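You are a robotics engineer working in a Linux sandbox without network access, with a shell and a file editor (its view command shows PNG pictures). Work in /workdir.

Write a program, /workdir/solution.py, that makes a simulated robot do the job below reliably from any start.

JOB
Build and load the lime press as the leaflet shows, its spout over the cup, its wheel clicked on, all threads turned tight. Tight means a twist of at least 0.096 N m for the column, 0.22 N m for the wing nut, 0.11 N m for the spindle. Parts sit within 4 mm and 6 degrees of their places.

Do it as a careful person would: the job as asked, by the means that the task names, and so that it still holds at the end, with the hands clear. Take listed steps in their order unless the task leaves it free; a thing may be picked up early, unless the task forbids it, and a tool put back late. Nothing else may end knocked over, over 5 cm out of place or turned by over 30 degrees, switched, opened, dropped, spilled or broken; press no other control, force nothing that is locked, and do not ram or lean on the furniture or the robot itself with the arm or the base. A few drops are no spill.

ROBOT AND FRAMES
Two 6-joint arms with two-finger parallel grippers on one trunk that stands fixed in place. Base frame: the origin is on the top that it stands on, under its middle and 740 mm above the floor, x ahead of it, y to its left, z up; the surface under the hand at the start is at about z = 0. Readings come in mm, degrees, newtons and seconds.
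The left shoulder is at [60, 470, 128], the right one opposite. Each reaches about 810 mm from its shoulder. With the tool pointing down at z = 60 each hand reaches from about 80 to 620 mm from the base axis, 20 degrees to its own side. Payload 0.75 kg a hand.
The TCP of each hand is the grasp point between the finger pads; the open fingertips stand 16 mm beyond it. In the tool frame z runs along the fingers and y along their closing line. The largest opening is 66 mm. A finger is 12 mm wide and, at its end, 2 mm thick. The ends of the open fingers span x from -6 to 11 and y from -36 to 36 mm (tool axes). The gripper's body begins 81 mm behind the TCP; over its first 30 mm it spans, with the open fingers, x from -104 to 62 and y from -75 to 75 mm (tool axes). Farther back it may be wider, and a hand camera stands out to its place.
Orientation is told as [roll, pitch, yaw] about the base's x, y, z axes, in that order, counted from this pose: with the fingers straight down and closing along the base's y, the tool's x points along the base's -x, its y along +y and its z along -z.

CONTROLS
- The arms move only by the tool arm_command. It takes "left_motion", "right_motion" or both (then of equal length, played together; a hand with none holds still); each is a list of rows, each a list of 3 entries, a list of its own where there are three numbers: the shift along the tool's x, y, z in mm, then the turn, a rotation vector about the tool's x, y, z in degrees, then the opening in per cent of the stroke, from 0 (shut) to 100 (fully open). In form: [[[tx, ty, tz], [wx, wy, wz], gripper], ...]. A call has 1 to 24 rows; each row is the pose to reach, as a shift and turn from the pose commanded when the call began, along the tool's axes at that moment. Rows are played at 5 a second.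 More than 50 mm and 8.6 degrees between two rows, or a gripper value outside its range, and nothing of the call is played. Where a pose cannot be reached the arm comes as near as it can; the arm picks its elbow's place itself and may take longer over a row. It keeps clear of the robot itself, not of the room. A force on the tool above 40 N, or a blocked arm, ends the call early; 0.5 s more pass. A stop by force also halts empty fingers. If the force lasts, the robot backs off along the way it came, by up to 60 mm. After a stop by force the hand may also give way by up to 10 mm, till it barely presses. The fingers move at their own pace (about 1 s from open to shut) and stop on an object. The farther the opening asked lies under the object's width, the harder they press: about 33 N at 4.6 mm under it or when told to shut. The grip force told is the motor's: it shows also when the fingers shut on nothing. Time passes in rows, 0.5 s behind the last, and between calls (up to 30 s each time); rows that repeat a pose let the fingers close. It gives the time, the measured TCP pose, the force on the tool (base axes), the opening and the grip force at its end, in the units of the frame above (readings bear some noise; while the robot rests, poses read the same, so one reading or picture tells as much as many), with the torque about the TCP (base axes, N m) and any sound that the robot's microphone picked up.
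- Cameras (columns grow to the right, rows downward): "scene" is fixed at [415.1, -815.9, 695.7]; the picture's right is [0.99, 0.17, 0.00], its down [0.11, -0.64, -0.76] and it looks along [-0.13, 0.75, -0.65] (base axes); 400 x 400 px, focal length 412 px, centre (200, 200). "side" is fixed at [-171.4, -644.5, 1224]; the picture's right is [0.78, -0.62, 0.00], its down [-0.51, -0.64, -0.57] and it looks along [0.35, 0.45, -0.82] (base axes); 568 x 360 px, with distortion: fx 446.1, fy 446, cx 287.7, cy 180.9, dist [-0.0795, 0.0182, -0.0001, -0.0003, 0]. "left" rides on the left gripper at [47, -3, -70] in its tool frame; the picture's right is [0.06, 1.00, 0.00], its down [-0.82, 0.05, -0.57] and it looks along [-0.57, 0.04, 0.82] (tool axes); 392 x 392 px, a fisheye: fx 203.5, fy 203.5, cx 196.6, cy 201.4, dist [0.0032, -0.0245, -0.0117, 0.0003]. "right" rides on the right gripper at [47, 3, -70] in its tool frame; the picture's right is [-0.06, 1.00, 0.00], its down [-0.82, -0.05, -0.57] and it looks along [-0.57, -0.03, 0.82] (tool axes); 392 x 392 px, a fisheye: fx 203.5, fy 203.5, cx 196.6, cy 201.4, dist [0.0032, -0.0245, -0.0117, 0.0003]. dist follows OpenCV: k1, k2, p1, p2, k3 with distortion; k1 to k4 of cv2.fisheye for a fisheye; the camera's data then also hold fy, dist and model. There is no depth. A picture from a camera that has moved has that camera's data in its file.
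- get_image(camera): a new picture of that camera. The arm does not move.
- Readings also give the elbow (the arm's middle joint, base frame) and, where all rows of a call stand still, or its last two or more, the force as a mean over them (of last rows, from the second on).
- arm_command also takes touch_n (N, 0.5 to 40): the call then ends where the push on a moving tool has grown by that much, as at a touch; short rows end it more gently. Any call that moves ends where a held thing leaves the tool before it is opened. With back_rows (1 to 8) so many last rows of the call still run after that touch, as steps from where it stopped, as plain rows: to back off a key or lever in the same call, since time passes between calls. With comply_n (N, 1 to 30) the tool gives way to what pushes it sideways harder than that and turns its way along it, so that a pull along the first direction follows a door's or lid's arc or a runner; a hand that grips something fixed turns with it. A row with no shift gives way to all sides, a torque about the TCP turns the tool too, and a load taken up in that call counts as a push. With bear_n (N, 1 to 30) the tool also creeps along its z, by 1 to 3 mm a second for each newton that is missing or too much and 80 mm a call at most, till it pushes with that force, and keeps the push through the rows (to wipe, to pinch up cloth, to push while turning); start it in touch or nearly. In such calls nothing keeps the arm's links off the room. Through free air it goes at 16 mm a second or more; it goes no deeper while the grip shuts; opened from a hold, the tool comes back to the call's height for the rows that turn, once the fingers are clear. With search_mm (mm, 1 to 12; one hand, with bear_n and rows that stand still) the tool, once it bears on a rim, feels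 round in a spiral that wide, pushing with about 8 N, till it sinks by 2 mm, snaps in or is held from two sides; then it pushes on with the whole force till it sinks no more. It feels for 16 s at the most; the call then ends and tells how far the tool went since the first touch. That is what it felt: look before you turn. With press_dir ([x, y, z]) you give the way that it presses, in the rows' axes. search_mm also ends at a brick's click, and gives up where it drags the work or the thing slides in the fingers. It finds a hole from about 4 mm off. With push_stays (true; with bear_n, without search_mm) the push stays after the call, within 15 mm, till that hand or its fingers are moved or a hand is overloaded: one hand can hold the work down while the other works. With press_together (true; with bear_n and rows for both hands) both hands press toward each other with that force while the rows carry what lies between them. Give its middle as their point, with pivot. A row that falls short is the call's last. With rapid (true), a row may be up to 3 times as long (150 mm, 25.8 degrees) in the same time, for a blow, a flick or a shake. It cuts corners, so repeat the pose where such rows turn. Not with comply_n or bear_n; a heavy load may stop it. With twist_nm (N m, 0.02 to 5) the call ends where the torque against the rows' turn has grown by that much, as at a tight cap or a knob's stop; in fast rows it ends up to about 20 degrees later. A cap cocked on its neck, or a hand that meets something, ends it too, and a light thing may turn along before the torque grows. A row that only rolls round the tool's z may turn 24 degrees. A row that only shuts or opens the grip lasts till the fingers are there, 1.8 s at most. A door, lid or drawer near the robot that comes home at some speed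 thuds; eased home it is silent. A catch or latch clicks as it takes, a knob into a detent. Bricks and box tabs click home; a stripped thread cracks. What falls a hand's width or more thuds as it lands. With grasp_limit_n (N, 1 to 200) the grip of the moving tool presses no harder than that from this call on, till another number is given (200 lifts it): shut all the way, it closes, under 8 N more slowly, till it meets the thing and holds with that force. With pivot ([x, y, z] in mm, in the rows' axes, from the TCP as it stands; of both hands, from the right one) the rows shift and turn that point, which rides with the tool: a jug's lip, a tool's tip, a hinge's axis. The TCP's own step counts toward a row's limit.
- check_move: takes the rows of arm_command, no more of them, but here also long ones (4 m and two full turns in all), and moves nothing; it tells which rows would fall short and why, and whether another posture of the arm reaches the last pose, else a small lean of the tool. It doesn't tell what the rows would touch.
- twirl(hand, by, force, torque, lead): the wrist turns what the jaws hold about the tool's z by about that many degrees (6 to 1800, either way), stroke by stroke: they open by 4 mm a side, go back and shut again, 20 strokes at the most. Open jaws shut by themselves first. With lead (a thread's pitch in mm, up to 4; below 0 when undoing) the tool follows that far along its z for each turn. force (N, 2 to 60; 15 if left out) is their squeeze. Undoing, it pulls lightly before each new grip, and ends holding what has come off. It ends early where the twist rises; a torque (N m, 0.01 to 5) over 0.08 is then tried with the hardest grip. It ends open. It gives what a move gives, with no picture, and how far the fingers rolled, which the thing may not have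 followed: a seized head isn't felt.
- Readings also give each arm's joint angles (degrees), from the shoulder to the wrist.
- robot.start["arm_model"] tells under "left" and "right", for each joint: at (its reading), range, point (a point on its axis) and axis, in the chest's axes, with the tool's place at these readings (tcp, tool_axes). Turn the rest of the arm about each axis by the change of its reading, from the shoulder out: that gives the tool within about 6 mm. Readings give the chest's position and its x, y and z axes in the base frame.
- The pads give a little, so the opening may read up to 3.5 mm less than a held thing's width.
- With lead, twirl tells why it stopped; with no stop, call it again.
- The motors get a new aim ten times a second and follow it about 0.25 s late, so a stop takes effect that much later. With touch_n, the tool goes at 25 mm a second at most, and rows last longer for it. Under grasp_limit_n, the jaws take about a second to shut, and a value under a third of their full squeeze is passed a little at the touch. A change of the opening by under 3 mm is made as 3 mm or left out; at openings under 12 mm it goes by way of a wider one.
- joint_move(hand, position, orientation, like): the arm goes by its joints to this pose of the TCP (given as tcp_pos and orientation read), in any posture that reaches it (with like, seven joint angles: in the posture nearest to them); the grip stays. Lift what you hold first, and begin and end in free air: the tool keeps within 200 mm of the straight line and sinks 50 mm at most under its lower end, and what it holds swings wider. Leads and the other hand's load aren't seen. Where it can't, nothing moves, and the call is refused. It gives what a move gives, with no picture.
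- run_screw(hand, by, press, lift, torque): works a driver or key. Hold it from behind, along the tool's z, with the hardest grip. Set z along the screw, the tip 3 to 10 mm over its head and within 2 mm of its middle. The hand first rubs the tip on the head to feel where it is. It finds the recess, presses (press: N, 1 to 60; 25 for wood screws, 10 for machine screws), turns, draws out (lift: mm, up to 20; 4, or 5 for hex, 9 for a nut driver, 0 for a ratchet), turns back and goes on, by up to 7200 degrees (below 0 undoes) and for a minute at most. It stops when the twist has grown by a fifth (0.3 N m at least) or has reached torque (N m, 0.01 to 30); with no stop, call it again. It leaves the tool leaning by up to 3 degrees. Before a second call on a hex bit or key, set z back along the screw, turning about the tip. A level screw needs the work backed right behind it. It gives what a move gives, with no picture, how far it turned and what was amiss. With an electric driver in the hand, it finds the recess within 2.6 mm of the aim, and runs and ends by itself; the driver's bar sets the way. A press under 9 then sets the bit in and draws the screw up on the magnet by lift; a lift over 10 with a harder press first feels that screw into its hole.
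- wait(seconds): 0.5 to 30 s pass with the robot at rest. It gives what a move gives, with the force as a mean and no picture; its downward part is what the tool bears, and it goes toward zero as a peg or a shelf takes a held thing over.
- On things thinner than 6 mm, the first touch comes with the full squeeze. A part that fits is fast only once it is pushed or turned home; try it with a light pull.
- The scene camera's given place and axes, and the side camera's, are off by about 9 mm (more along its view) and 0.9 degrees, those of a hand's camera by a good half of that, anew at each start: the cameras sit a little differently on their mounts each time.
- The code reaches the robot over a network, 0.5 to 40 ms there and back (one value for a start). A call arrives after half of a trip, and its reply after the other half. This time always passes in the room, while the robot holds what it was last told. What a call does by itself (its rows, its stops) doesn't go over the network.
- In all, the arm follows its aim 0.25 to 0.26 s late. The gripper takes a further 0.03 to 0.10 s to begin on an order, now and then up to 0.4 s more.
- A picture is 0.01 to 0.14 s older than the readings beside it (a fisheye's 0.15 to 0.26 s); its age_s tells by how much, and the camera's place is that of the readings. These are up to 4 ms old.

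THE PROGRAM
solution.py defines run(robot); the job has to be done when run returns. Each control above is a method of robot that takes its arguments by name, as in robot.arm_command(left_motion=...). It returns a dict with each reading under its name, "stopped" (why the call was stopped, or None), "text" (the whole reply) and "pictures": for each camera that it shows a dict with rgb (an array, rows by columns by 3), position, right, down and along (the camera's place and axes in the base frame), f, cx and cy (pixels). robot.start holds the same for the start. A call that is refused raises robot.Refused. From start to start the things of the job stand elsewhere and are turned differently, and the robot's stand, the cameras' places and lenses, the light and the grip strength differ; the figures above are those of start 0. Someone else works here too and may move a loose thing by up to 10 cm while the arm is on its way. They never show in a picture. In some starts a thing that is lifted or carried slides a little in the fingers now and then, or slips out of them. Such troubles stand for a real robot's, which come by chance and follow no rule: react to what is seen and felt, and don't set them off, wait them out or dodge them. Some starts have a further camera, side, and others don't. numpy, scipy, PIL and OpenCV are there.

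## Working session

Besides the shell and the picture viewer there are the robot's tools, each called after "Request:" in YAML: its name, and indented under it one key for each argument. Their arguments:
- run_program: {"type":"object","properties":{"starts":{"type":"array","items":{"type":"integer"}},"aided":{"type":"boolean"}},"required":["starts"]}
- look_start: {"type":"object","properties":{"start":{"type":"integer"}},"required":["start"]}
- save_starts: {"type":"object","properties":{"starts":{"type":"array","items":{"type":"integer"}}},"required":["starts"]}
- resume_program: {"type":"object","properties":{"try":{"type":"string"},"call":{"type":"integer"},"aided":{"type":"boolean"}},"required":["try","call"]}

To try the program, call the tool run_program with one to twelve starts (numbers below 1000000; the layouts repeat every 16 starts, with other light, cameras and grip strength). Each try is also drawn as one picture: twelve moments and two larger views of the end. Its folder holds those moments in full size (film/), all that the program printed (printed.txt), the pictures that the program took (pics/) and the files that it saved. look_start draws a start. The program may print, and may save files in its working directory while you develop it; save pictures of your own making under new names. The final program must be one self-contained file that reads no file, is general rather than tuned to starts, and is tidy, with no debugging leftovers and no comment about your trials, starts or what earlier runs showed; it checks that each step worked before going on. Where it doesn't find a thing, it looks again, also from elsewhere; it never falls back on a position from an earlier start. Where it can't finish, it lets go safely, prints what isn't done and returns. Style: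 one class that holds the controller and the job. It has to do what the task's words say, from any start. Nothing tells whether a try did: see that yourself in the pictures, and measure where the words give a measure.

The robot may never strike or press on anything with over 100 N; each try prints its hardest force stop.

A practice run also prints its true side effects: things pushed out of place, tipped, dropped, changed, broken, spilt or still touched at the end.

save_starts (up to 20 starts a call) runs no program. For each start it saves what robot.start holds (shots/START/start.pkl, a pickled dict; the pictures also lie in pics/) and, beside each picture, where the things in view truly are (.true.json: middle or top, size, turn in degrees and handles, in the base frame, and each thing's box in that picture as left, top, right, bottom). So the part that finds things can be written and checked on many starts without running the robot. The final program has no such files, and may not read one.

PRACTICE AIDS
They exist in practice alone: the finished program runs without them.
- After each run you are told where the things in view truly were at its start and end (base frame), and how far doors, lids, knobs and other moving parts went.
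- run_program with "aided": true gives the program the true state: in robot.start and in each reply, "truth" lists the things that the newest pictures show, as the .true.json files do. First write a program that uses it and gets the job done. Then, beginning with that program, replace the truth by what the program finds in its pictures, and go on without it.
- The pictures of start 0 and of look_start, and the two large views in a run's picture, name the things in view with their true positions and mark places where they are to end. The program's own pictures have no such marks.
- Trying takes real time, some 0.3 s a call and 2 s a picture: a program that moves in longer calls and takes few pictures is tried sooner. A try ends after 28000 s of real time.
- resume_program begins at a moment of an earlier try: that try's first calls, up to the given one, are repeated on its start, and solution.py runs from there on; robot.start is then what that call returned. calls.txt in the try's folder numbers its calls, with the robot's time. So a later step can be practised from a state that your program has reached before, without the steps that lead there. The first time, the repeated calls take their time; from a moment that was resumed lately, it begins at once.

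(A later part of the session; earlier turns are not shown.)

```bash
cd /workdir && cat src/c_parts.py src/m_motion.py
```

```text
# ---------------------------------------------------------------- the parts (origin under the middle)

def shape(*solids, rims=(), hollow=None, cue=None, mark=None, faint=False, period=0, lies=(), tips=(), rests=()):
    """hollow: radius, floor and top of a well. cue: the material that shows on the solid mark (or on all).

    faint: on the bare table it has the table's colour. period: the turn about z after which it looks the same, 0 if round.
    lies: the tilts at which it rests when toppled. tips: from how far over it still falls upright, and onto its side.
    rests: for bright steel, the tilts and heights of its middle at which it can lie on the table and the boards.
    """
    height, solids[0].hollow = max(body.high[2] for body in solids), hollow
    return Data(solids=solids, rims=rims, hollow=hollow, cue=cue, marks=[mark] if mark else solids, faint=faint,
                period=period, lies=lies, tips=tips, rests=rests, height=height, middle=Z * height / 2,
                gleams=cue == "steel" and bool(lies))


def wing(side):
    rim = ((7.5, 1), (13.3, 3.2), (19.5, 11.5), (18.6, 17.8), (15.2, 20.6), (10.5, 18), (7.3, 10))
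    return solid([[side * x, y, z] for x, z in rim for y in (-1.6, 1.6)])


PLATE_TOP, RING_AT, PRESS_AT, STUD_SPAN, STUD_TOP = 18.0, -45.1, 22.9, 70.0, 34.0
LIME_ROOM, SURELY_IN = 4.6, 5.2
PEDESTAL = cylinder(30, PLATE_TOP, 60, (PRESS_AT, 0))
STUDS = [cylinder(3.7, PLATE_TOP, STUD_TOP, (PRESS_AT, side * STUD_SPAN)) for side in (1, -1)]
PLATE = box((-76.6, 76.6), (-99.1, 99.1), (10.6, PLATE_TOP))
BASE = shape(box((-78, 78), (-100, 100), (0, PLATE_TOP)), PEDESTAL, cylinder(27, PLATE_TOP, 25, (RING_AT, 0)), *STUDS)
LEAFLET = shape(solid([[x, y, z] for x, z in ((182, 0), (332, 260), (420, 0), (420, 260)) for y in (-232, 228)]))
TRAY = shape(box((-135, 135), (-120, 120), (0, 10)), box((81.6, 120.4), (-79.4, -40.6), (10, 41)),
             *(box((8, 52), (y - 4, y + 4), (10, 22)) for y in (-45, 45)),
             *(cylinder(4, 10, 25, (x, 88)) for x in (-95, -35)))
TABLE = box((-900, 900), (-900, 900), (-50, 0))
MAST = [cylinder(62, 0, 10), cylinder(60, 10, 45), cylinder(28, 45, 700)]
COLUMN_PLACES = np.array([[100.0, 85.0, 10.0], [100.0, 25.0, 10.0]])
FULL_TRAY = shape(*TRAY.solids, box((16, 46), (-88, 88), (22, 34)), *(cylinder(9.6, 10, 148.5, at[:2]) for at in COLUMN_PLACES),
                  cue="tray", mark=TRAY.solids[0])
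BOARD = shape(box((-135, 135), (-120, 120), (0, 10)), cue="white")

SHAPES = {
    "cup": shape(cylinder(21.9, 0, 36), rims=[circle(21.9, 36), circle(18.9, 36), circle(21.9, 0)], cue="blue",
                 mark=cylinder(21, 20, 36), lies=(90, 180), tips=(28, 28)),
    "pan": shape(cylinder(41.9, 8.3, 27), cylinder(33, 0, 8.3), box((38, 59.5), (-6.2, 6.2), (11, 18.6)),
                 rims=[circle(41.5, 27)], hollow=(41.1, 11.2, 27), cue="grey", period=360),
    "disc": shape(cylinder(25.3, 1.5, 8), rims=[circle(4.6, 8)], cue="black"),
    "basket": shape(cylinder(29.2, 0, 62), rims=[circle(28.8, 62), circle(28.8, 0)], hollow=(27.6, 0, 62), cue="grey",
                    mark=cylinder(29, 45, 62), faint=True, lies=(90,), tips=(22,)),
    "lime": shape(cylinder(22.6, 0, 12), rims=[circle(20.7, 12)], cue="green"),
    "plunger": shape(cylinder(25.3, 0.5, 10), cylinder(8.7, 10, 56), rims=[circle(8.7, 56), circle(25.3, 0.5)],
                     cue="wood", mark=cylinder(25, 6, 14), faint=True, lies=(110,), tips=(34,)),
    "column": shape(cylinder(9.6, 0, 138.5), cylinder(3.9, 138.5, 167), rims=[circle(9.6, 138.5)], cue="steel",
                    mark=cylinder(9.6, 136, 144), faint=True, lies=(90,)),
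    "crossbar": shape(box((-88, 88), (-15, 15), (0, 12)), cylinder(11.9, 12, 18), cue="red", period=180,
                      rims=[circle(6.7, 18), *(circle(4.4, 12, (x, 0)) for x in (-STUD_SPAN, STUD_SPAN))]),
    "washer": shape(cylinder(11, 0, 3), rims=[circle(4.85, 3)], cue="steel"),
    "nut": shape(cylinder(7.8, 0, 9.6), wing(1), wing(-1), cue="brass", period=180, lies=(90, 119), tips=(40,)),
    "spindle": shape(cylinder(5.8, 0, 50), cylinder(14, 50, 66), cylinder(5.6, 66, 78), cue="steel", lies=(81,),
                     rests=((81, 12), (81, 22), (69, 19), (93.5, 15.3))),
    "wheel": shape(solid(circle(28, 0), circle(28, 17), circle(26.3, 20), circle(22, 22)), cue="black",
                   lies=(90, 180), tips=(58, 8)),
}
SPOUT, SPOUT_AT = shape(box((-7, 10.5), (-6.2, 6.2), (0, 7.6))), pose([49, 0, 11])
TOP_RIMS = {"washer": ((11, 3),), "nut": ((7.8, 9.6), (4.2, 9.6)), "spindle": ((14, 66), (5.6, 78))}


def crossbar_with(fitted):
    """The crossbar on the columns' studs, with the round bodies of parts on it, each given as kind and place."""
    studs = [(side * STUD_SPAN, 0) for side in (1, -1)]
    solids = [*SHAPES["crossbar"].solids, *(cylinder(3.9, 12, 28.5, at) for at in studs)]
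    rims = [circle(6.7, 18), circle(11.9, 18), *(circle(3.6, 28.5, at) for at in studs),
            np.array([[-88.0, -15, 12], [88, -15, 12], [88, 15, 12], [-88, 15, 12]])]
    for kind, at in fitted:
        solids += [solid(body.corners + at) for body in SHAPES[kind].solids[:1 if kind == "nut" else None]]
        rims += [circle(radius, z) + at for radius, z in TOP_RIMS[kind]]
    return shape(*solids, rims=rims)


PAD = np.array([3.0, 0.0, 16.5])
# How far those parts that are prone to it may slide (mm) and swivel (degrees) between the pads.
SWIVELS = {"column": (9, 35), "washer": (3, 75)}
ANY_SPIN, LEANS = range(0, 360, 15), (0, 10, -10, 20, -20, 30, -30, 38, 46)


def grips(point, width, depth, squeeze=200, spins=ANY_SPIN, leans=LEANS, gap=16, cost=0, side=0, low=False):
    """Tool poses in a part's axes that hold it at a point, with the fingertips reaching depth beyond it.

    With a side of 90 or -90 the fingers close along the part's own axis. A low grip needs the tips on the floor.
    """
    return [Data(tool=pose(point - axes @ (PAD - Z * depth), axes), point=point, lean=lean, width=width, squeeze=squeeze,
                 depth=depth, low=low, side=side, opening=min(OPEN, width + gap), cost=cost + 0.25 * abs(lean))
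            for spin in spins for lean in leans for axes in [turn(X * side) @ tool_axes(spin, lean)]]


GRIPS = {
    "cup": (grips(Z * 27, 43.8, 11, squeeze=9)
            + grips(Z * 18, 43.8, 8, squeeze=9, leans=(56, 68, 135, 146, -56, -68, -135, -146), cost=30)),
    "pan": [grip for at in range(50, 320, 20)
            for grip in grips(turn(Z * at) @ [41.2, 0, 22], 1.6, 6, spins=(at + 90, at - 90), leans=LEANS[:7], gap=20)],
    "spout": grips(np.array([54.5, 0, 15]), 12.4, 5, squeeze=6, spins=(0, 180), leans=range(-45, 46, 15), gap=20),
    "disc": grips(Z * 5.5, 50.6, 4, gap=12, leans=LEANS[:8]),
    "basket": grips(Z * 50, 58.4, 11, squeeze=20) + grips(Z * 35, 58.4, 9, squeeze=20, leans=(54, 66, -54, -66), cost=30),
    "lime": grips(Z * 9, 45.2, 4, squeeze=5, leans=LEANS[:8]),
    "plunger": grips(Z * 49, 17.4, 8) + grips(Z * 34, 17.4, 6, leans=(68, 78, 88, -68, -78, -88), cost=30),
    "column": (grips(Z * 126, 19.2, 13, leans=LEANS + (56, 64, 75, -48, -56, -64))
               + [grip for at in (108, 88) for grip in grips(Z * at, 19.2, 7, leans=(46, 56, 64, 75), gap=12, cost=30)]),
    "crossbar": grips(Z * 6.5, 30, 6, spins=(0, 180)),
    "washer": grips(Z * 1.5, 22, 3.5, low=True),
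    "nut": (grips(Z * 5.5, 15.6, 4, spins=(0, 180))
            + grips(Z * 13, 39, 4.5, spins=(90, 270), leans=LEANS + (56,), gap=12)
            + grips(Z * 13, 39, 4.5, spins=(90, 270), leans=(75, 90, -75, -90), gap=12, cost=40)
            + [grip for side in (90, -90)
               for grip in grips(Z * 4.8, 9.6, -1, spins=(0, 180), leans=range(-45, 46, 15), gap=12, side=side)]),
    "spindle": (grips(Z * 58, 28, 8, leans=LEANS + (48, 56, -48, -56, -64)) + grips(Z * 58, 28, 8, leans=(64, 75), cost=15)
                + grips(Z * 38, 11.6, 4, leans=(64, 75, 90), gap=12, cost=40)),
    "wheel": grips(Z * 12, 56, 8) + grips(Z * 10, 56, 7, leans=(60, 75, 135, 146, -60, -75, -135, -146), cost=30),
}


def base_edges(eye):
    """The edges at which the base's red falls off: round the plate, at the ring and at the studs."""
    plate = line_edges(hull(PLATE.corners, eye), PLATE.centre, eye, spacing=0.018)
    pieces = [plate[(np.abs(plate[:, 0, 0]) < 68) | (np.abs(plate[:, 0, 1]) < 90)]]
    out = circle(1, 0)
    along, near = np.cross(Z, out), out @ (eye - X * RING_AT) > 25
    for radius, side in ((24.0, -1), (26.7, 1)):
        points = X * RING_AT + out * radius + Z * (PLATE_TOP + 7.3 * (near == (side < 0)))[:, None]
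        pieces.append(np.stack([points, points + 0.3 * along, points + 0.3 * side * out], 1))
    for stud in STUDS:
        edges = line_edges(hull(stud.corners, eye), stud.centre, eye)
        pieces.append(np.stack([edges[:, 0], edges[:, 1], 2 * edges[:, 0] - edges[:, 2]], 1))
    edges = np.vstack(pieces)
    return edges[~hidden(edges[:, 0], eye, PEDESTAL)]


# ---------------------------------------------------------------- room that the hand needs

def lattice(xs, ys, zs, spacing=16):
    axes = [np.linspace(low, high, int((high - low) / spacing) + 2) for low, high in (xs, ys, zs)]
    points = np.array(list(itertools.product(*axes)))
    return points[((points == points.min(0)) | (points == points.max(0))).any(1)]


HAND_POINTS = np.vstack([lattice((-42, 24), (-76, 76), (-110, -76)), lattice((-104, -42), (-24, 24), (-145, -84)),
                         lattice((30, 62), (-12, 12), (-96, -70)), lattice((-30, 30), (-30, 30), (-200, -125), 25)])
FINGER_POINTS = np.vstack([lattice((back, front), (0, thick), (z, z + 0.01), 10)[::2] for z, back, front, thick in (
    (16.5, -1, 9, 2), (8, -4, 10, 4), (0, -7, 11, 7), (-12, -14, 12, 11), (-25, -22, 14, 14), (-40, -31, 17, 17),
    (-56, -40, 20, 19))])


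def finger_points(width):
    right = FINGER_POINTS + Y * width / 2
    return np.vstack([right, right * [1, -1, 1]])


def surface_points(solids):
    points = []
    for body in solids:
        corners = body.corners[::max(1, len(body.corners) // 20)]
        for edge in ConvexHull(corners).simplices[:, :2]:
            a, b = corners[edge]
            points.append(np.linspace(a, b, int(norm(a - b) / 14) + 2))
    return np.unique(np.round(np.vstack(points), 1), axis=0)


def distance_to(obstacles, points):
    """The least distance of the points from any of these (frame, solids), at most 60 mm."""
    least = 60.0
    for frame, solids in obstacles:
        local = (points - frame[:3, 3]) @ frame[:3, :3]
        for body in solids:
            near = local[((local > body.low - least) & (local < body.high + least)).all(1)]
            if len(near):
                gaps = (near @ body.faces[:, :3].T + body.faces[:, 3]).max(1)
                if body.hollow:
                    radius, floor, _ = body.hollow
                    gaps = np.maximum(gaps, np.minimum(radius - np.hypot(*near[:, :2].T), near[:, 2] - floor))
                least = min(least, gaps.min())
            if least < 0:
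                return least
    return least


def distance_to_link(points, a, b):
    along = np.clip((points - a) @ (b - a) / norm(b - a) ** 2, 0, 1)
    return np.linalg.norm(points - a - along[:, None] * (b - a), axis=1).min()


def site(position, entry, step=2.0, release=0.0, yaw=0, sink=3.5, push=9.0, on=None, high=False, play=0.0,
         slack=(3.5, 4, 4, 5, 4)):
    """A seat in the base's axes, entered at the height entry; the hand lets go at the height release.

    The hand aims up to push past the entry. The load is in when it has sunk by sink under the rim; else it is tried a step aside.
    on: the loose part that it lies in. high: it is on the crossbar. play: how far a part can lie off its middle.
    slack: how far a part may be seen aside, above, below, tilted and turned, and still count as seated.
    """
    return Data(at=pose(position, turn(Z * yaw)), entry=entry, step=step, release=release, sink=sink, push=push, on=on,
                play=play, slack=np.array(slack, float), high=high)


# How a threaded part is held (height on it, depth of the fingertips, shift along the pads, width, the widths that
# tell a good hold, opening, squeeze), its pitch, the rise of torque that tells the end of its thread and the torque,
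# over the wrist's friction, that is tight.
THREADS = {
    "column": Data(height=126, depth=13, shift=0, width=19.2, held=(17, 21), opening=31, squeeze=16, pitch=1.25,
                   notice=0.06, tight=0.12),
    "nut": Data(height=6, depth=7, shift=1.5, width=15.6, held=(13.8, 16.2), opening=44, squeeze=200, pitch=1.25,
                notice=0.07, tight=0.31),
    "spindle": Data(height=58, depth=8, shift=0, width=28, held=(25.5, 31.5), opening=44, squeeze=14, pitch=5,
                    notice=0.08, tight=0.19),
}


class Trouble(Exception):
    """A step has not come out as it should."""


class Missing(Trouble):
    """A part is nowhere to be seen."""


ARM_DOUBT = np.array([1.2, 0.7, 0.7, 2, 2, 2, 4, 4, 5, 0.5, 0.5, 0.5])
POSTURE_DOUBT = 0.1
STOCK = ("crossbar", "column", "column", "cup", "lime", "lime", "plunger", "wheel", "disc", "pan", "basket", "nut", "nut",
         "washer", "washer", "spindle")


class LimePress:
    def __init__(self, robot):
        self.robot = robot
        self.reply = robot.start
        self.arms = {}
        for index, hand in enumerate(HANDS):
            picture = robot.start["pictures"][hand]
            left, _, right = np.linalg.svd(np.array([picture[key] for key in ("right", "down", "along")]).T)
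            self.arms[hand] = Data(
                name=hand, side=1 - 2 * index, errors=slice(12 * index, 12 * index + 12),
                shoulder=np.round(robot.start["chest position"]) + robot.start["arm_model"][hand]["point"][1],
                lens=Data(f=picture["f"], centre=np.array([picture["cx"], picture["cy"]]), dist=picture["dist"]),
                mount=inverse(self.read_pose(hand)) @ pose(picture["position"], left @ right),
                play=np.zeros(6), white=None, local=np.zeros(6), opening=OPEN, load=None, hold=None, grip=None)
        self.errors = np.zeros(27)
        self.doubt = np.diag(np.r_[ARM_DOUBT, ARM_DOUBT, 15, 15, 4] ** 2)
        self.base_guess = self.busy = None
        self.drift = np.eye(4)
        self.clicked = self.started = False
        self.boards, self.parts = {}, []

    # ------------------------------------------------------------ where the arms are

    def read_pose(self, hand):
        roll, pitch, yaw = self.reply[hand + "_orientation"]
        return pose(self.reply[hand + "_tcp_pos"], turn(Z * yaw) @ turn(Y * pitch) @ turn(X * roll) @ DOWN)

    def read_joints(self, arm):
        return joints_for(arm.shoulder, self.read_pose(arm.name))

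    def offsets(self, arm):
        return self.errors[arm.errors][:6] + arm.local

    def joints(self, arm):
        return self.read_joints(arm) + self.offsets(arm)

    def tool(self, arm):
        return forward(arm.shoulder, self.joints(arm))

    def width(self, arm):
        return self.reply[arm.name + "_grip_width"]

    def base(self, errors=None):
        x, y, yaw = (self.errors if errors is None else errors)[24:]
        return nudged(self.base_guess, np.array([x, y, 0, 0, 0, yaw]))

    def press(self):
        """The frame of the base, drifted to where the last look at the crossbar has shown it."""
        return self.drift @ self.base()

    def pressed(self, arm):
        """Whether the force on the tool is more than the joints' friction feigns."""
        return norm(self.reply[arm.name + "_ft_force"]) > 14

    # ------------------------------------------------------------ moving

    def send(self, arm, rows, **options):
        rows = [[row[:3, 3].tolist(), turn_vector(row[:3, :3]).tolist(), arm.opening / OPEN * 100] for row in rows]
        self.reply = self.robot.arm_command(**{arm.name + "_motion": rows}, **options)
        self.clicked |= any(sound in str(self.reply.get("heard")) for sound in ("snap", "click"))
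        if arm.load and (self.width(arm) < arm.grip.width - 4.5 or "left the tool" in str(self.reply["stopped"])):
            self.lose(arm)
        return not self.reply["stopped"] and "out of reach" not in self.reply["text"]

    def lose(self, arm):
        """Notes that the load has fallen: back to where it came from, onto its seat or somewhere under the hand."""
        part, middle = arm.load, place(self.tool(arm) @ arm.hold, arm.load.shape.middle)
        back = (place(part.source, part.shape.middle) - middle) * [1, 1, 0]
        part.hints = [frame for frame, near in ((self.goal(part), 60), (part.source, 150)) if norm((frame[:3, 3] - middle)[:2]) < near]
        part.frame, part.fallen = pose([*middle[:2], 5] + back * min(1.0, 70 / (norm(back) + 1))), True
        arm.load = arm.hold = None
        arm.play = -sag(arm.shoulder, self.read_joints(arm))
        raise Trouble(f"the {part.kind} has slipped out of the fingers")

    def run_joints(self, arm, track, contact=False, **options):
        """Follows joint angles, leading each joint by its sag and by the play that friction causes."""
        last, play = self.read_joints(arm), arm.play
        aims = [forward(arm.shoulder, last + sag(arm.shoulder, last) + play)]
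        limit = 3 if options.get("rapid") else 1
        for q in np.array(track) - self.offsets(arm):
            play = play + (np.sign(q - last) * JOINT_PLAY - play) * ramp(np.abs(q - last), 0.015, 0.045)
            last, aim = q, q + sag(arm.shoulder, q) + play
            before = aims[-1]
            step = difference(forward(arm.shoulder, aim), before)
            count = int(max(norm(step[:3]) / 49, norm(step[3:]) / 8.4) / limit) + 1
            aims += [nudged(before, step * (index + 1) / count) for index in range(count)]
        for first in range(0, len(aims) - 1, 24):
            arrived = self.send(arm, [inverse(aims[first]) @ row for row in aims[first + 1:first + 25]], **options)
            if not arrived:
                break
        now = self.read_joints(arm)
        lead = aim - now - sag(arm.shoulder, now)
        if not arrived:
            arm.play = -sag(arm.shoulder, now) if self.reply["stopped"] else np.zeros(6)
        else:
            arm.play = lead if contact or self.pressed(arm) else np.clip(lead, -1.15 * JOINT_PLAY, 1.15 * JOINT_PLAY)
        return arrived

    def paced(self, arm, joints_at, pace, ease=True):
        """Rows along a way, none longer than pace, the last ones shorter."""
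        samples = [forward(arm.shoulder, joints_at(part)) for part in np.linspace(0, 1, 9)]
        steps = np.array([difference(b, a) for a, b in zip(samples, samples[1:])])
        count = 8 * max(np.linalg.norm(steps[:, :3], axis=1).max() / pace,
                        np.linalg.norm(steps[:, 3:], axis=1).max() / min(15.0, pace / 3))
        parts = list(np.linspace(0, 1, int(count) + 2)[1:])
        if ease:
            parts[-1:] = [1 - 0.4 / len(parts), 1 - 0.12 / len(parts), 1]
        return [joints_at(part) for part in parts]

    def slide(self, arm, goal, pace=20.0, **options):
        """Moves the tool on a straight line."""
        start = self.tool(arm)
        step = difference(goal, start)
        track = self.paced(arm, lambda part: joints_for(arm.shoulder, nudged(start, step * part)), pace)
        return self.run_joints(arm, track, **options)

    def grip(self, arm, width, **options):
        arm.opening = float(np.clip(width, 0, OPEN))
        self.send(arm, [np.eye(4)], **options)

    # ------------------------------------------------------------ finding a way

    def furniture(self):
        """The mast, the boards and the base with the leaflet behind it, each as (frame, solids), its flat plate first."""
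        found = [(np.eye(4), MAST)] + [(board.frame, board.shape.solids) for board in self.boards.values()]
        return found + ([] if self.base_guess is None else [(self.base(), BASE.solids + LEAFLET.solids)])

    def placed(self, without=()):
        return [(part.frame, part.shape.solids) for part in self.parts
                if part.frame is not None and not any(part is other for other in without)]

    def obstacles(self, without=()):
        return self.furniture() + self.placed(without)

    def clearance(self, arm, q, obstacles, carried):
        """The room around the hand, the forearm and the carried points (tool axes) at these joint angles."""
        elbow, wrist, _, tool = arm_frames(arm.shoulder, q)
        points = place(tool, np.vstack([HAND_POINTS, carried]))
        forearm = np.linspace(wrist, elbow, 20) - Z * 32
        beside, above = np.linalg.norm(points[:, :2] - arm.shoulder[:2], axis=1) - 100, points[:, 2] - 80
        own = min(np.hypot(beside.clip(0), above.clip(0)).min() - 5, distance_to_link(points, arm.shoulder, elbow) - 35)
        return min(distance_to(obstacles, np.vstack([points, forearm])), points[:, 2].min(), own)

    def allowed(self, arm, tool):
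        """Asks the robot whether it lets the arm come so near to its own body."""
        if norm((tool[:3, 3] - arm.shoulder)[:2]) > 330:
            return True
        q = joints_for(arm.shoulder, tool) - self.offsets(arm)
        row = inverse(self.read_pose(arm.name)) @ forward(arm.shoulder, q + sag(arm.shoulder, q))
        rows = [[row[:3, 3].tolist(), turn_vector(row[:3, :3]).tolist(), 100]]
        return "no clear posture" not in self.robot.check_move(**{arm.name + "_motion": rows})["text"]

    def carried_points(self, arm):
        points = finger_points(self.width(arm))
        return np.vstack([points, place(arm.hold, surface_points(arm.load.shape.solids))]) if arm.load else points

    def raised(self, arm, frame, height, pull):
        """Joint angles for a pose lifted to a height and pulled towards the shoulder, as far as the reach demands."""
        inward = unit((arm.shoulder - frame[:3, 3]) * [1, 1, 0])
        pull = min(pull, max(0.0, norm((arm.shoulder - frame[:3, 3])[:2]) - 280))
        frame = moved(frame, Z * max(0.0, height - frame[2, 3]) + inward * pull)
        for _ in range(20):
            if norm(frame[:3, 3] - HAND_LENGTH * frame[:3, 2] - arm.shoulder) < 597:
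                break
            frame = moved(frame, inward * 8)
        return np.clip(joints_for(arm.shoulder, frame), *JOINT_LIMITS)

    def span(self, arm, a, b):
        """The length of the way between two postures."""
        return max(norm(forward(arm.shoulder, a)[:3, 3] - forward(arm.shoulder, b)[:3, 3]), 2.5 * np.abs(a - b).max())

    def find_route(self, arm, goal):
        """The postures along the shortest arch that leaves room all round; if none does, the best one is bent until it does."""
        obstacles, carried = self.obstacles([arm.load]), self.carried_points(arm)
        ends = [self.joints(arm), joints_for(arm.shoulder, goal)]
        frames = [forward(arm.shoulder, q) for q in ends]
        wanted = [min(30.0, self.clearance(arm, q, obstacles, carried)) - 1.5 for q in ends]

        def spans(route):
            return [self.span(arm, a, b) for a, b in zip(route, route[1:])]

        def cost_of(route, bound):
            total = cost = sum(spans(route))
            for a, b, span, gone in zip(route, route[1:], spans(route), np.cumsum([0] + spans(route))):
                count = int(span / 14) + 1
                for part in (np.arange(count) + 0.5) / count:
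                    if cost >= bound:
                        return cost
                    at = gone + part * span
                    need = min(30.0, wanted[0] + 0.15 * at, wanted[1] + 0.15 * (total - at))
                    room = self.clearance(arm, a + part * (b - a), obstacles, carried)
                    cost += 0.5 * max(0.0, need - room) ** 2 + 3000 * (room < min(4.0, need))
            return cost

        arches = [[ends[0], *(self.raised(arm, frame, height, pull) for frame in frames), ends[1]] for pull in (0, 70, 160)
                  for height in min(frame[2, 3] for frame in frames) + np.array([20, 50, 90, 130, 180, 240])]
        routes, best, least = sorted([ends] + arches, key=lambda route: sum(spans(route))), None, np.inf
        chance = np.random.default_rng(int(self.reply["time"]))
        for index in range(300):
            if index < len(routes):
                route = routes[index]
            elif least > sum(spans(best)) + 400:
                bends = best[1:-1] or ends
                route = [ends[0], *(np.clip(q + chance.normal(0, chance.choice([0, 3, 8]), 6), *JOINT_LIMITS) for q in bends), ends[1]]
            else:
                break
            cost = cost_of(route, least)
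            if cost < least:
                best, least = route, cost
        if least > 3000:
            raise Trouble(f"the {arm.name} arm finds no free way")
        return best

    def travel(self, arm, goal, pace=48.0):
        """Takes the hand to a pose, round all that is in the way."""
        if self.busy not in (None, arm):
            self.park(self.busy)
        self.busy, arm.local = arm, np.zeros(6)
        route, track = self.find_route(arm, goal), []
        for a, b in zip(route, route[1:]):
            if b is route[-1] or self.span(arm, a, b) > 1:
                track += self.paced(arm, lambda part: a + part * (b - a), pace, ease=b is route[-1])
        if not self.run_joints(arm, track, rapid=True) and norm(self.tool(arm)[:3, 3] - goal[:3, 3]) > 12:
            raise Trouble(f"the {arm.name} arm has been stopped on its way")

    def facing(self, arm, azimuth, radius, height, lean=0.0, roll=0.0):
        """A pose given from the arm's shoulder, with the azimuth counted towards the other arm."""
        yaw = -arm.side * azimuth
        position = arm.shoulder * [1, 1, 0] + turn(Z * yaw) @ [radius, 0, height]
        return pose(position, tool_axes(yaw + roll, lean))

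    def park(self, arm):
        self.travel(arm, self.facing(arm, 10, 270, 230))
        self.busy = None
```

```bash
cd /workdir && cat src/d_search.py
```

```text
# ---------------------------------------------------------------- finding parts in pictures

def ramp(values, low, high):
    return np.clip((values - low) / (high - low), 0, 1)


def white_of(views):
    """The colour of a white-grey surface in a camera's pictures, from its least warm bright pixels."""
    colours = np.log(np.vstack([view.rgb[view.blocked == 0] for view in views]) + 4.0)
    level = np.percentile(colours[:, 1], 75)
    colours = colours[(colours[:, 1] > np.median(colours[:, 1])) & (colours.max(1) < np.log(250))]
    warmth = colours[:, 0] - colours[:, 2]
    white = np.median(colours[warmth <= np.percentile(warmth, 8)], 0)
    return np.clip(white - white[1], [-0.08, 0, -0.2], [0.13, 0, 0.05]) + level


def cue_image(view, cue):
    """How much each pixel looks like a material."""
    logs = np.log(cv2.GaussianBlur(view.rgb.astype(np.float32), (0, 0), 0.6) + 4) - view.arm.white.astype(np.float32)
    light = logs[..., 1]
    red, blue = logs[..., 0] - light, logs[..., 2] - light
    neutral = ramp(red - blue, 0.4, 0.24) * ramp(blue - red, 0.4, 0.25)
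    brown = ramp(red - blue, 0.3, 0.45) * ramp(red + blue, 0.25, 0.15) * ramp(red, 0.05, 0.15)
    return dict(blue=ramp(blue - red, 0.2, 0.45), green=ramp(red, 0.06, -0.03) * ramp(blue, -0.2, -0.45),
                red=ramp(red + blue, 0.2, 0.45), brass=ramp(blue + 0.3 * red, -0.38, -0.6) * ramp(red, -0.02, 0.05),
                black=neutral * ramp(light, -0.55, -0.9), steel=neutral * ramp(light, -1.5, -1.1),
                grey=neutral * ramp(light, -0.05, -0.3) * ramp(light, -1.5, -1.1),
                white=neutral * ramp(light, -0.4, -0.15), wood=brown * ramp(light, 0.0, -0.2) * ramp(red + blue, -0.04, -0.1),
                tray=brown * ramp(red + blue, -0.09, -0.04) * ramp(light, -0.05, -0.25))[cue]


GRID_STEP = 2.0
GRID = np.stack(np.meshgrid(np.arange(-60, 640, GRID_STEP), np.arange(-600, 600, GRID_STEP), indexing="ij"), -1)


def plan_view(views, cue, height, window=np.s_[:]):
    """A cue on a level plane, as all views together show it, and how well each place is seen."""
    points = np.dstack([GRID[window], np.full(GRID[window].shape[:2], float(height))])
    total, seen = 0.0, 0.0
    for view in views:
        pixels, ray = project(view, points), view.camera[:3, 3] - points
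        distance = np.linalg.norm(ray, axis=2)
        weight = (sample(view.blocked, pixels, 1) == 0) * ramp(ray[..., 2] / distance, 0.4, 1) ** 2 * (300 / distance) ** 2
        total, seen = total + weight * sample(cue_image(view, cue), pixels), seen + weight
    return (total / (seen + 1e-3)).astype(np.float32), seen


def clear_sight(points, eye, obstacles):
    """Whether each point can be seen from the eye past these (frame, solids)."""
    clear = np.ones(len(points), bool)
    for frame, solids in obstacles:
        local, start = (points - frame[:3, 3]) @ frame[:3, :3], (eye - frame[:3, 3]) @ frame[:3, :3]
        low, high = np.minimum(local.min(0, initial=1e4), start), np.maximum(local.max(0, initial=-1e4), start)
        for body in solids:
            if (body.high > low).all() and (body.low < high).all():
                past = ~hidden(local + 2 * unit(start - local), start, body)
                if body.hollow:
                    radius, floor, top = body.hollow
                    at_top = local + (start - local) * ((top - local[:, 2]) / (start[2] - local[:, 2]))[:, None]
                    past |= (np.hypot(*at_top[:, :2].T) < radius) & (np.hypot(*local[:, :2].T) < radius) & (local[:, 2] > floor - 3)
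                clear &= past
    return clear


def fit_part(form, guess, views, doubt, reaches, wobble=0.12, hiding=()):
    """Lays a shape on its edges in the views. doubt: how far the guess may be off (shift and turn)."""
    middle, gleams = place(guess, form.middle), form.gleams and abs(guess[2, 2]) < 0.5
    hiding = [(inverse(guess) @ frame, solids) for frame, solids in hiding]

    def frame_of(x):
        return moved(swung(guess, middle, x[3:6]), x[:3])

    def frames_of(x):
        frame = frame_of(x)
        return [pose(rotation=turn([*x[6 + 2 * index:][:2], 0])) @ inverse(view.camera) @ frame
                for index, view in enumerate(views)]

    def edges(eye):
        found = gleam(form, eye, guess[2, :3]) if gleams else outline(form, eye)
        clear = clear_sight(found[:, 0], eye, hiding)
        return found[clear] if clear.any() else found

    sights = [Data(lens=view.lens, image=grey_image(view.rgb) if gleams else view.image, blocked=view.blocked, edges=edges)
              for view in views]
    information = np.eye(6 + 2 * len(views)) / (wobble if len(views) > 1 else 0.01) ** 2
    information[:6, :6] = np.diag(np.asarray(doubt, float) ** -2) if np.ndim(doubt) == 1 else np.linalg.inv(doubt)
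    result = fit(sights, frames_of, information, reaches)
    result.frame, result.doubt = frame_of(result.x), np.linalg.inv(result.information)[:6, :6]
    return result


def edges_met(view, field, edges, shifts):
    """How well edge samples, moved by each of the shifts, meet the edges of a view."""
    along = unit(project(view, edges[:, 1]) - project(view, edges[:, 0]))
    direction = np.c_[along[:, 1] ** 2 - along[:, 0] ** 2, -2 * along[:, 0] * along[:, 1]]
    return (sample(field, project(view, edges[:, 0] + shifts[:, None])) * direction).sum((1, 2))


def slopes_met(view, field, edges, shifts):
    """How well a view rises inward at edge samples that are moved by each of the shifts."""
    at = project(view, edges)
    inward = unit(at[:, 1] - at[:, 0])[:, ::-1] * [1, -1]
    inward *= np.sign(((at[:, 2] - at[:, 0]) * inward).sum(1, keepdims=True))
    return (sample(field, project(view, edges[:, 0] + shifts[:, None])) * inward).sum((1, 2))


def search_base(frame, views):
    """The frame at which the base's edges meet most red edges, up to 110 mm and 36 degrees from an earlier one."""
    steps, yaws = np.arange(-111, 112, 3.0), np.arange(-36, 37, 3.0)
    shifts = np.array(list(itertools.product(steps, steps, [0])))
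    scores = np.zeros((len(yaws), len(shifts)))
    for view in views:
        field = slope_field(cv2.GaussianBlur(red_image(view.rgb), (0, 0), 1.2)) * (view.blocked == 0)[..., None]
        for yaw, score in zip(yaws, scores):
            guess = frame @ pose(rotation=turn(Z * yaw))
            score += slopes_met(view, field, place(guess, base_edges(place(inverse(guess), view.camera[:3, 3]))[::2]), shifts)
    yaw, shift = np.unravel_index(scores.argmax(), scores.shape)
    return moved(frame @ pose(rotation=turn(Z * yaws[yaw])), shifts[shift])


def best_shifts(form, guesses, views, span, hiding=(), count=3, step=1.5):
    """The frames near the guesses at which a shape's outline meets most edges; span is the range in x, y, z."""
    axes = [np.arange(-(half // step), half // step + 1) * step for half in span]
    shifts = np.array(list(itertools.product(*axes)))
    scores = np.zeros((len(guesses), len(shifts)))
    for view in views:
        eye, field = view.camera[:3, 3], edge_field(view.image) * (view.blocked == 0)[..., None]
        field = cv2.GaussianBlur(field, (0, 0), step / 2) if step > 2 else field
        for guess, score in zip(guesses, scores):
            edges = place(guess, outline(form, place(inverse(guess), eye), spacing=0.016 * step / 1.5))
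            edges = edges[clear_sight(edges[:, 0], eye, hiding)]
            score += edges_met(view, field, edges, shifts) / (len(edges) + 20)
    found = []
    for _ in range(count):
        guess, shift = np.unravel_index(scores.argmax(), scores.shape)
        found.append(moved(guesses[guess], shifts[shift]))
        scores[guess, np.linalg.norm(shifts - shifts[shift], axis=1) < 3.5] = -np.inf
    return found


def refit(form, guesses, views, span, tilt, hiding=(), wobble=0.12):
    """The best fit of a shape near any of the guesses; tilt is how far these may be turned out of level."""
    doubt = (2, 2, min(2.0, span[2] + 0.5), tilt, tilt, 6)
    fits = [fit_part(form, frame, views, doubt, (4, 2.5, 2) if tilt < 2 else (6, 4, 2.5, 2), wobble, hiding)
            for frame in best_shifts(form, guesses, views, span, hiding, 3 if len(guesses) == 1 else 6)]
    return max(fits, key=lambda result: result.support)


def fit_board(form, frame, views, span, swing, hiding=()):
    """Fits a board near a frame; where it does not lie there, up to span and swing degrees from it."""
    fits = [fit_part(form, frame, views, (5, 5, 0.02, 0.01, 0.01, 2), (10, 6, 3, 2), 0.2, hiding)]
    if fits[0].support < 0.5 and fits[0].count > 150:
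        guesses = [frame @ pose(rotation=turn(Z * yaw)) for yaw in np.arange(-swing, swing + 1, 1.5)]
        fits += [fit_part(form, guess, views, (3, 3, 0.02, 0.01, 0.01, 1), (6, 3, 2), 0.2, hiding)
                 for guess in best_shifts(form, guesses, [masked(view, hiding) for view in views], (span, span, 0), count=2, step=3)]
    return max(fits, key=evidence)


def fit_spout(form, frame, views, hiding=(), swing=180):
    """Fits the pan anew after turning it, by up to swing degrees, so that its spout meets most edges."""
    guesses = [frame @ pose(rotation=turn(Z * yaw)) for yaw in np.arange(-swing, swing, 1.5)]
    scores = np.zeros(len(guesses))
    for view in views:
        field = edge_field(view.image) * (view.blocked == 0)[..., None]
        for index, guess in enumerate(guesses):
            eye = place(inverse(guess), view.camera[:3, 3])
            edges = line_edges(hull(form.solids[2].corners, eye), form.solids[2].centre, eye, spacing=0.006)
            edges = place(guess, edges[~hidden(edges[:, 0], eye, form.solids[0])])
            scores[index] += edges_met(view, field, edges, np.zeros((1, 3)))[0] - 0.1 * len(edges)
    best = guesses[np.argmax(scores + 0.5 * (np.roll(scores, 1) + np.roll(scores, -1)))]
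    return fit_part(form, best, views, (1, 1, 0.5, 0.3, 0.3, 2), (2.5, 2), hiding=hiding)


def lying_steel(form, frame, views, floors, hiding=(), span=13.5, yaws=range(0, 360, 8)):
    """The pose of a steel part on its side, found by its grey bands; floors are what it may lie on."""
    fields = [slope_field(grey_image(view.rgb)) * (view.blocked == 0)[..., None] for view in views]

    def match(guess, shifts):
        total = 0.0
        for view, field in zip(views, fields):
            eye = view.camera[:3, 3]
            edges = place(guess, gleam(form, place(inverse(guess), eye), guess[2, :3], 0.016))
            edges = edges[clear_sight(edges[:, 0], eye, hiding)]
            total += slopes_met(view, field, edges, shifts) / (len(edges) + 10)
        return total / len(views)

    steps = np.arange(-span, span + 1, 1.5)
    shifts, fits = np.array(list(itertools.product(steps, steps, [0]))), []
    for tilt, height in form.rests:
        middle = np.r_[place(frame, form.middle)[:2], height]
        guesses = [pose(middle - axes @ form.middle, axes) for yaw in yaws for axes in [turn(Z * yaw) @ turn(Y * tilt)]]
        scores = np.array([match(guess, shifts) for guess in guesses])
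        guess, shift = np.unravel_index(scores.argmax(), scores.shape)
        result = fit_part(form, moved(guesses[guess], shifts[shift]), views, (2, 2, 0.7, 0.7, 0.7, 5), (4, 2.5, 2), hiding=hiding)
        points = place(result.frame, surface_points(form.solids))
        along = (points - result.frame[:3, 3]) @ result.frame[:3, 2] / form.height
        gaps = [abs(distance_to(floors, points[end])) for end in (along < 0.5, along > 0.5)]
        result.support = match(result.frame, np.zeros((1, 3)))[0] - 0.15 - 0.1 * ramp(max(gaps), 2, 5)
        fits.append(result)
    return max(fits, key=lambda result: result.support)


def levelled(form, frame):
    axes = turn(Z * heading(frame[:3, 0])) @ turn(X * 180 * (frame[2, 2] < 0))
    return pose(place(frame, form.middle) - axes @ form.middle, axes)


def spun(form, frame):
    """A frame at all those turns about its axis that are hard to tell from afar."""
    return [frame @ pose(rotation=turn(Z * yaw)) for yaw in range(0, 180 if form.cue == "brass" else 1, 15)]


def rest_near(form, frame, views, floors, hiding=(), span=9):
    """The pose in which a loose part rests, found anew round an earlier estimate."""
    middle, axis = place(frame, form.middle), frame[:3, 2]
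    if abs(axis[2]) < 0.6 and form.rests:
        return lying_steel(form, frame, views, floors, hiding)
    if form.height > 100:
        return refit(form, [pose(middle - form.middle)], views, (span + 4, span + 4, 3), 0.4, hiding)
    if abs(axis[2]) < 0.6:
        even = swung(frame, middle, turn_vector(turn_onto(frame[:3, 0], unit(frame[:3, 0] * [1, 1, 0])))) if form.period else frame
        guesses = [swung(swung(even, middle, axis * roll), middle, Z * yaw)
                   for roll in ((-17, 0, 17) if form.period else (0,)) for yaw in range(0, 360, 15)]
        rough = best_shifts(form, guesses, views, (4.5, 4.5, 3), hiding, 4)
        return refit(form, rough + [frame], views, (span, span, 4.5), 6, hiding)
    level = levelled(form, frame)
    result = refit(form, [frame] + spun(form, level), views, (span, span, 6), 6, hiding)
    if result.support < 0.6:
        tipped = [swung(level, middle, turn(Z * side) @ X * 15) for side in range(0, 360, 45)]
        result = max(result, refit(form, tipped, views, (span + 4, span + 4, 7.5), 6, hiding), key=lambda each: each.support)
    flat = refit(form, [levelled(form, result.frame)], views, (3, 3, 3), 0.4, hiding)
    if flat.support > 0.9 * result.support:
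        result = flat
    return fit_spout(form, result.frame, views, hiding) if form.period == 360 else result


def evidence(result):
    return (result.support - 0.3) * result.count


def rest_anyhow(form, point, views, floors, hiding):
    """The likeliest of all poses in which a part can come to rest on a floor near a point of it."""
    fits = []
    for tilt in (0, *form.lies):
        yaws = range(0, (360 if tilt % 180 else form.period) or 1, 15)
        guesses = [pose(point, turn(Z * yaw)) @ resting(form, tilt) for yaw in yaws]
        fits.append(rest_near(form, best_shifts(form, guesses, views, (12, 12, 1.5), hiding, 1)[0], views, floors, hiding, 4.5))
    return max(fits, key=evidence)


def socket_down(form, frame, views):
    """The frame of the wheel, turned over if the views show its dark socket in the other face."""
    votes = 0.0
    for view, (height, side) in itertools.product(views, ((0, -1), (form.height, 1))):
        middle, ring = (project(view, place(frame, np.vstack([circle(radius, height) for radius in radii])))
                        for radii in ((1, 3, 5), (12, 15, 18)))
        light = view.rgb.max(2).astype(np.float32)
        dark = np.percentile(sample(light, middle), 20) < 0.6 * np.median(sample(light, ring))
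        facing = side * frame[:3, 2] @ unit(view.camera[:3, 3] - frame[:3, 3])
        votes += side * (-1 if dark else 1) * ramp(facing, 0.3, 0.6) * (sample(view.blocked, middle, 1) == 0).all()
    return frame if votes >= 0 else swung(frame, place(frame, form.middle), frame[:3, 0] * 180)


def colour_match(form, frame, views):
    """How much of a shape's own material the views show inside its outline."""
    values = []
    for view in views:
        inside = paint(np.zeros_like(view.blocked), view.lens, inverse(view.camera) @ frame, form.marks)
        values.append(cue_image(view, form.cue)[(inside > 0) & (view.blocked == 0)])
    values = np.hstack(values)
    return float(values.mean()) if len(values) else 0.0


def find_patch(views, cue, height, closing, free=lambda point: True):
    """The frame of the largest oblong of a material, with x along its long side."""
    window = np.s_[::2, ::2]
    patch = (plan_view(views, cue, height, window)[0] > 0.45).astype(np.uint8)
    patch = cv2.morphologyEx(patch, cv2.MORPH_OPEN, np.ones((3, 3), np.uint8))
    patch = cv2.morphologyEx(patch, cv2.MORPH_CLOSE, np.ones((closing, closing), np.uint8))
    patch = cv2.morphologyEx(patch, cv2.MORPH_OPEN, np.ones((11, 11), np.uint8))
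    count, labels = cv2.connectedComponents(patch)
    patches = [GRID[window][labels == label] for label in range(1, count)]
    patches = [points for points in patches if len(points) > 1000 and free(np.r_[points.mean(0), height])]
    if not patches:
        return None
    points = max(patches, key=len)
    centre, size, yaw = cv2.minAreaRect(points.astype(np.float32))
    return pose([*centre, 0], turn(Z * (yaw + 90 * (size[0] < size[1]))))


def on_floor(form, axes, point):
    """The frame with these axes in which a shape touches a level floor, its middle over a point of that floor."""
    low = min((body.corners @ axes[2]).min() for body in form.solids)
    return pose(point - axes @ form.middle * [1, 1, 0] - Z * low, axes)


def resting(form, tilt):
    """The shape on a floor at height 0, its middle over the origin; when tilted its top points along x."""
    return on_floor(form, turn(Y * tilt) @ turn(Z * 90 * (tilt % 180 > 0)), np.zeros(3))


def laid(form, frame, point, yaw):
    """A frame turned to a yaw and set to rest on a level floor, its middle over the point and any wings level."""
    lying, axes = abs(frame[2, 2]) < 0.6, frame[:3, :3]
    axes = turn(Z * (yaw - heading(axes[:, 2 if lying else 0]))) @ axes
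    axes = turn_onto(axes[:, 2], turn(Z * yaw) @ turn(Y * (form.lies[0] if lying else 0)) @ Z) @ axes
    if form.period:
        axes = turn_onto(axes[:, 0], unit(axes[:, 0] * [1, 1, 0])) @ axes
    return on_floor(form, axes, point)


def likely_places(form, views, tilts, levels):
    """Poses at which the shape's material stands out from its surroundings, as (contrast, frame)."""
    found = []
    for tilt, floor in itertools.product(tilts, levels):
        rest = resting(form, tilt)
        marks = [place(rest, body.corners) for body in (form.solids if tilt else form.marks)]
        plan, seen = plan_view(views, form.cue, floor + np.vstack(marks)[:, 2].mean() + 2)
        period = 360 if tilt % 180 else form.period
        yaws = np.arange(0, period, 15) if period else [0]
        half = int(np.abs(np.vstack(marks)[:, :2]).max() / GRID_STEP) + 8
        scores = []
        for yaw in yaws:
            inside = np.zeros((2 * half + 1,) * 2, np.uint8)
            for mark in marks:
                cells = (mark @ turn(Z * yaw).T)[:, 1::-1] / GRID_STEP + half
                cv2.fillConvexPoly(inside, cv2.convexHull(np.round(cells * 4).astype(np.int32)), 1, shift=2)
            around = grown(inside, 5) - grown(inside, 1)
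            scores.append(cv2.filter2D(plan, -1, inside / inside.sum() - around / around.sum(), borderType=cv2.BORDER_REPLICATE))
        score = np.max(scores, 0) * (seen > 0.15)
        for _ in range(14):
            cell = np.unravel_index(score.argmax(), score.shape)
            if score[cell] > 0.1:
                yaw = yaws[np.argmax([each[cell] for each in scores])]
                found.append((score[cell], pose([*GRID[cell], floor], turn(Z * yaw)) @ rest))
            cv2.circle(score, (int(cell[1]), int(cell[0])), int(0.6 * half), 0, -1)
    return sorted(found, key=lambda entry: -entry[0])


def best_views(form, frame, views, count):
    """Those views that show most of a shape, and largest."""
    def worth(view):
        points = place(frame, np.vstack([body.corners for body in form.marks]))
        free = (sample(view.blocked, project(view, points), 1) == 0).mean()
        return free ** 2 / norm(points.mean(0) - view.camera[:3, 3]) if free > 0.4 else 0
    return [view for view in sorted(views, key=worth, reverse=True)[:count] if worth(view) > 0]


def masked(view, known):
    """A view with these (frame, solids) left out."""
    cover = np.zeros_like(view.blocked)
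    for frame, solids in known:
        paint(cover, view.lens, inverse(view.camera) @ frame, solids)
    return Data(**{**vars(view), "blocked": view.blocked | grown(cover, 2)})


def relief(obstacles):
    """The height of the uppermost of these (frame, solids) over each point of the grid."""
    heights = np.zeros(GRID.shape[:2], np.float32)
    for frame, solids in obstacles:
        for body in solids:
            corners, normals = place(frame, body.corners)[:, :2], body.faces[:, :3] @ frame[:3, :3].T
            under = ((GRID >= corners.min(0)) & (GRID <= corners.max(0))).all(2)
            rise = np.where(np.abs(normals[:, 2]) < 1e-6, 1e-6, normals[:, 2])
            levels = (normals @ frame[:3, 3] - body.faces[:, 3] - GRID[under] @ normals[:, :2].T) / rise
            top, bottom = levels[:, rise > 0].min(1), levels[:, rise < 0].max(1)
            heights[under] = np.maximum(heights[under], top * (top > bottom))
    return heights


def let_down(form, heights, places, axes):
    """Lets a round shape down onto a relief; gives the heights of its middle, and whether it would stay so."""
    rims = [[(side * body.high[0], z) for side, z in zip((-1, 1, 1, -1), np.repeat([body.low[2], body.high[2]], 2))] for body in form.solids]
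    profile = np.vstack([np.linspace(a, b, int(norm(np.subtract(a, b)) / 9) + 2) for rim in rims for a, b in zip(rim, rim[1:])])
    across, along = np.float32(profile - form.middle[1:]).T
    sine, cosine = np.float32([np.hypot(*axes[:, :2].T), axes[:, 2]])[..., None]
    out, up = along * sine + across * cosine, along * cosine - across * sine
    cells = (np.float32(places[:, None, :2] - GRID[0, 0]) + out[..., None] * np.float32(unit(axes[:, None, :2]))) / GRID_STEP
    needed = sample(heights, cells[..., ::-1]) - up
    touching = needed > needed.max(1, keepdims=True) - 4
    return needed.max(1), (touching & (out > -3)).any(1) & (touching & (out < 3)).any(1)


def random_rests(form, heights, places, chance, count=50000):
    """The middles and axes of poses, drawn at random, in which a round shape rests on a relief."""
    places, lowest = chance.choice(places, count) + chance.uniform(-1, 1, (count, 2)), -0.42 if form.height > 100 else -1
    tilts = np.where(chance.random(count) < 0.1, np.radians(chance.choice([0.5, *form.lies], count)), np.arccos(chance.uniform(lowest, 1, count)))
    yaws = chance.uniform(0, 2 * np.pi, count)
    axes = np.c_[np.sin(tilts) * np.cos(yaws), np.sin(tilts) * np.sin(yaws), np.cos(tilts)]
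    levels, stays = let_down(form, heights, places, axes)
    return np.c_[places, levels][stays], axes[stays]


def outline_template(form, slant, distance):
    """The edges of a round shape seen at a slant to its axis, and their weights on its two sides.

    Edges that run on past its ends count against it.
    """
    edges = outline(form, form.middle + turn(Y * slant) @ Z * distance, spacing=0.035)
    sides = edges[np.abs(edges[:, 1, 2] - edges[:, 0, 2]) > 0.29]
    beyond = np.vstack([sides + Z * 30, sides - Z * 30])
    both = np.vstack([edges, beyond[np.linalg.norm(beyond[:, None, 0] - edges[:, 0], axis=2).min(1) > 6]])
    weights = np.where(np.arange(len(both)) < len(edges), 1, -0.7) / (len(edges) / 2 + 3)
    return np.float32(both[:, :2] - form.middle), np.float32([weights * (both[:, 0, 1] > 0), weights * (both[:, 0, 1] <= 0)]).T


def shows(view, points):
    return (sample(view.blocked, project(view, points), 1) == 0) & (np.linalg.norm(points - view.camera[:3, 3], axis=-1) < 480)


def outline_scores(templates, views, fields, middles, axes):
    """How well both sides of a round shape's outline meet the edges in those views that show it."""
    total, count = np.zeros((len(middles), 2)), np.zeros(len(middles))
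    for view, field in zip(views, fields):
        rays, shown = unit(view.camera[:3, 3] - middles), shows(view, middles)
        across = unit(np.cross(axes, rays))
        frames = np.float32(np.stack([np.cross(across, axes), across, axes], 1) @ view.camera[:3, :3])
        seen_at = np.float32(place(inverse(view.camera), middles))
        slants = np.round(np.degrees(np.arccos((axes * rays).sum(1).clip(-1, 1))) / 10)
        for slant, (edges, weights) in enumerate(templates):
            chosen = shown & (slants == slant)
            at, on = (to_pixels(view.lens, edges[:, end] @ frames[chosen] + seen_at[chosen, None]) for end in (0, 1))
            (x, y), met = np.moveaxis(unit(on - at), 2, 0), sample(field, at)
            met = met[..., 0] * (y * y - x * x) - 2 * met[..., 1] * x * y
            total[chosen] += np.where(weights.sum(1) < 0, met.clip(0), met) @ weights
        count += shown
    return (0.7 * total.min(1) + 0.3 * total.mean(1)) / np.maximum(count + 0.5, 2.5)


def strange_edges(view, obstacles, weakening):
    """The edges in a view, less those round these (frame, solids) and weakened on the leaflet's print."""
    rims, print_ = np.zeros_like(view.blocked), np.zeros_like(view.blocked)
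    for frame, solids in obstacles:
        for body in solids:
            cover = paint(np.zeros_like(rims), view.lens, inverse(view.camera) @ frame, [body])
            rims |= grown(cover, 3) & grown(1 - cover, 3)
            print_ |= cover * (body is LEAFLET.solids[0])
    return edge_field(view.image) * np.float32((view.blocked == 0) * (1 - 0.7 * rims) * (1 - weakening * print_))[..., None]


def outlined_places(form, views, obstacles, near=None):
    """Poses in which a round shape may rest on the obstacles and its outline meets most edges, as (score, frame)."""
    chance, heights = np.random.default_rng(0), relief(obstacles)
    wanted = np.any([shows(view, np.dstack([GRID, heights + 20])) for view in views], 0) & (heights < 150) & (np.abs(GRID[..., 1]) < 560)
    places = GRID[wanted] if near is None else near[:2] + chance.uniform(-30, 30, (12000, 2))
    templates = [outline_template(form, slant, 280 if near is None else 200) for slant in range(0, 181, 10)]
    fields = [strange_edges(view, obstacles, 0.35 if near is None else 0.1) for view in views]
    batches = [random_rests(form, heights, places, chance) for _ in range(len(places) // 2000 + 1)]
    for blur, keep, spread in ((2.0, 1500, 3), (1.2, 600, 2), (0.6, 400, 1.2), (0.6, 400, 0.8), (0.6, 400, 0)):
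        blurred = [cv2.GaussianBlur(field, (0, 0), blur) for field in fields]
        scores = np.hstack([outline_scores(templates, views, blurred, *batch) for batch in batches])
        middles, axes = (np.vstack(each) for each in zip(*batches))
        odd = np.abs(np.degrees(np.arccos(axes[:, 2:].clip(-1, 1))) - [0, *form.lies]).min(1)
        scores *= 1 - 0.2 * ramp(odd, 3, 12) * (near is None)
        if spread < 3:
            scores *= 1 - 0.35 * ramp(np.abs(middles[:, 2] - let_down(form, heights, middles, axes)[0]), 4, 14)
        best = np.argsort(-scores)[:20 * keep]
        cells = np.round(np.c_[middles[best] / 12, axes[best] * form.height / 24])
        best = best[np.sort(np.unique(cells, axis=0, return_index=True)[1])][:keep]
        aside, tipped, along = chance.normal(0, spread, (3, 30, len(best), 3)) * (np.arange(30) > 0)[:, None, None]
        batches = [((middles[best] + aside + axes[best] * along[..., :1] * form.height / 80).reshape(-1, 3),
                    unit(axes[best] + tipped * 2 / form.height).reshape(-1, 3))]
    found = []
    for score, middle, axis in zip(scores[best], middles[best], axes[best]):
        axis = unit(axis) * (np.sign(axis[2]) if form.hollow else 1)
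        if all(norm(place(other, form.middle) - middle) > 25 or (near is not None and other[:3, 2] @ axis < 0) for _, other in found):
            found.append((score, pose(middle - axis * form.height / 2, turn_onto(Z, axis))))
    return found


def rest_freely(form, point, views, obstacles):
    """The pose of a round part that may lean on other things, found anew round a point."""
    fits = []
    for score, frame in outlined_places(form, views, obstacles, point)[:3]:
        result = fit_part(form, frame, views, (2, 2, 2, 2, 2, 2), (4, 2.5, 2), hiding=obstacles)
        DEBUG and print("    free", place(result.frame, form.middle), result.frame[:3, 2].round(2).tolist(), "score %.2f support %.2f" % (score, result.support))
        result.support = 0.5 * result.support + score
        fits.append(result)
    return max(fits, key=lambda result: result.support)


def sightings(form, views, tilts, levels, free, floors):
    """Poses at free places that show both the material and the outline of a shape, the best match first."""
    found = []
    places = [entry for entry in likely_places(form, views, tilts, levels) if free(place(entry[1], form.middle))]
    for contrast, frame in places[:8]:
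        showing = best_views(form, frame, views, 3)
        if not showing:
            continue
        if form.rests and abs(frame[2, 2]) < 0.6:
            yaws = heading(frame[:3, 2]) + np.array([-10, 0, 10, 170, 180, 190])
            result = lying_steel(form, frame, showing, floors, span=15, yaws=yaws)
        else:
            result = refit(form, [frame], showing, (9, 9, 7.5), 2 if form.height > 100 else 7, wobble=0.25)
        if free(place(result.frame, form.middle)):
            found.append((contrast + 1.5 * result.support, result.frame))
    return [frame for _, frame in sorted(found, key=lambda entry: -entry[0])]
```

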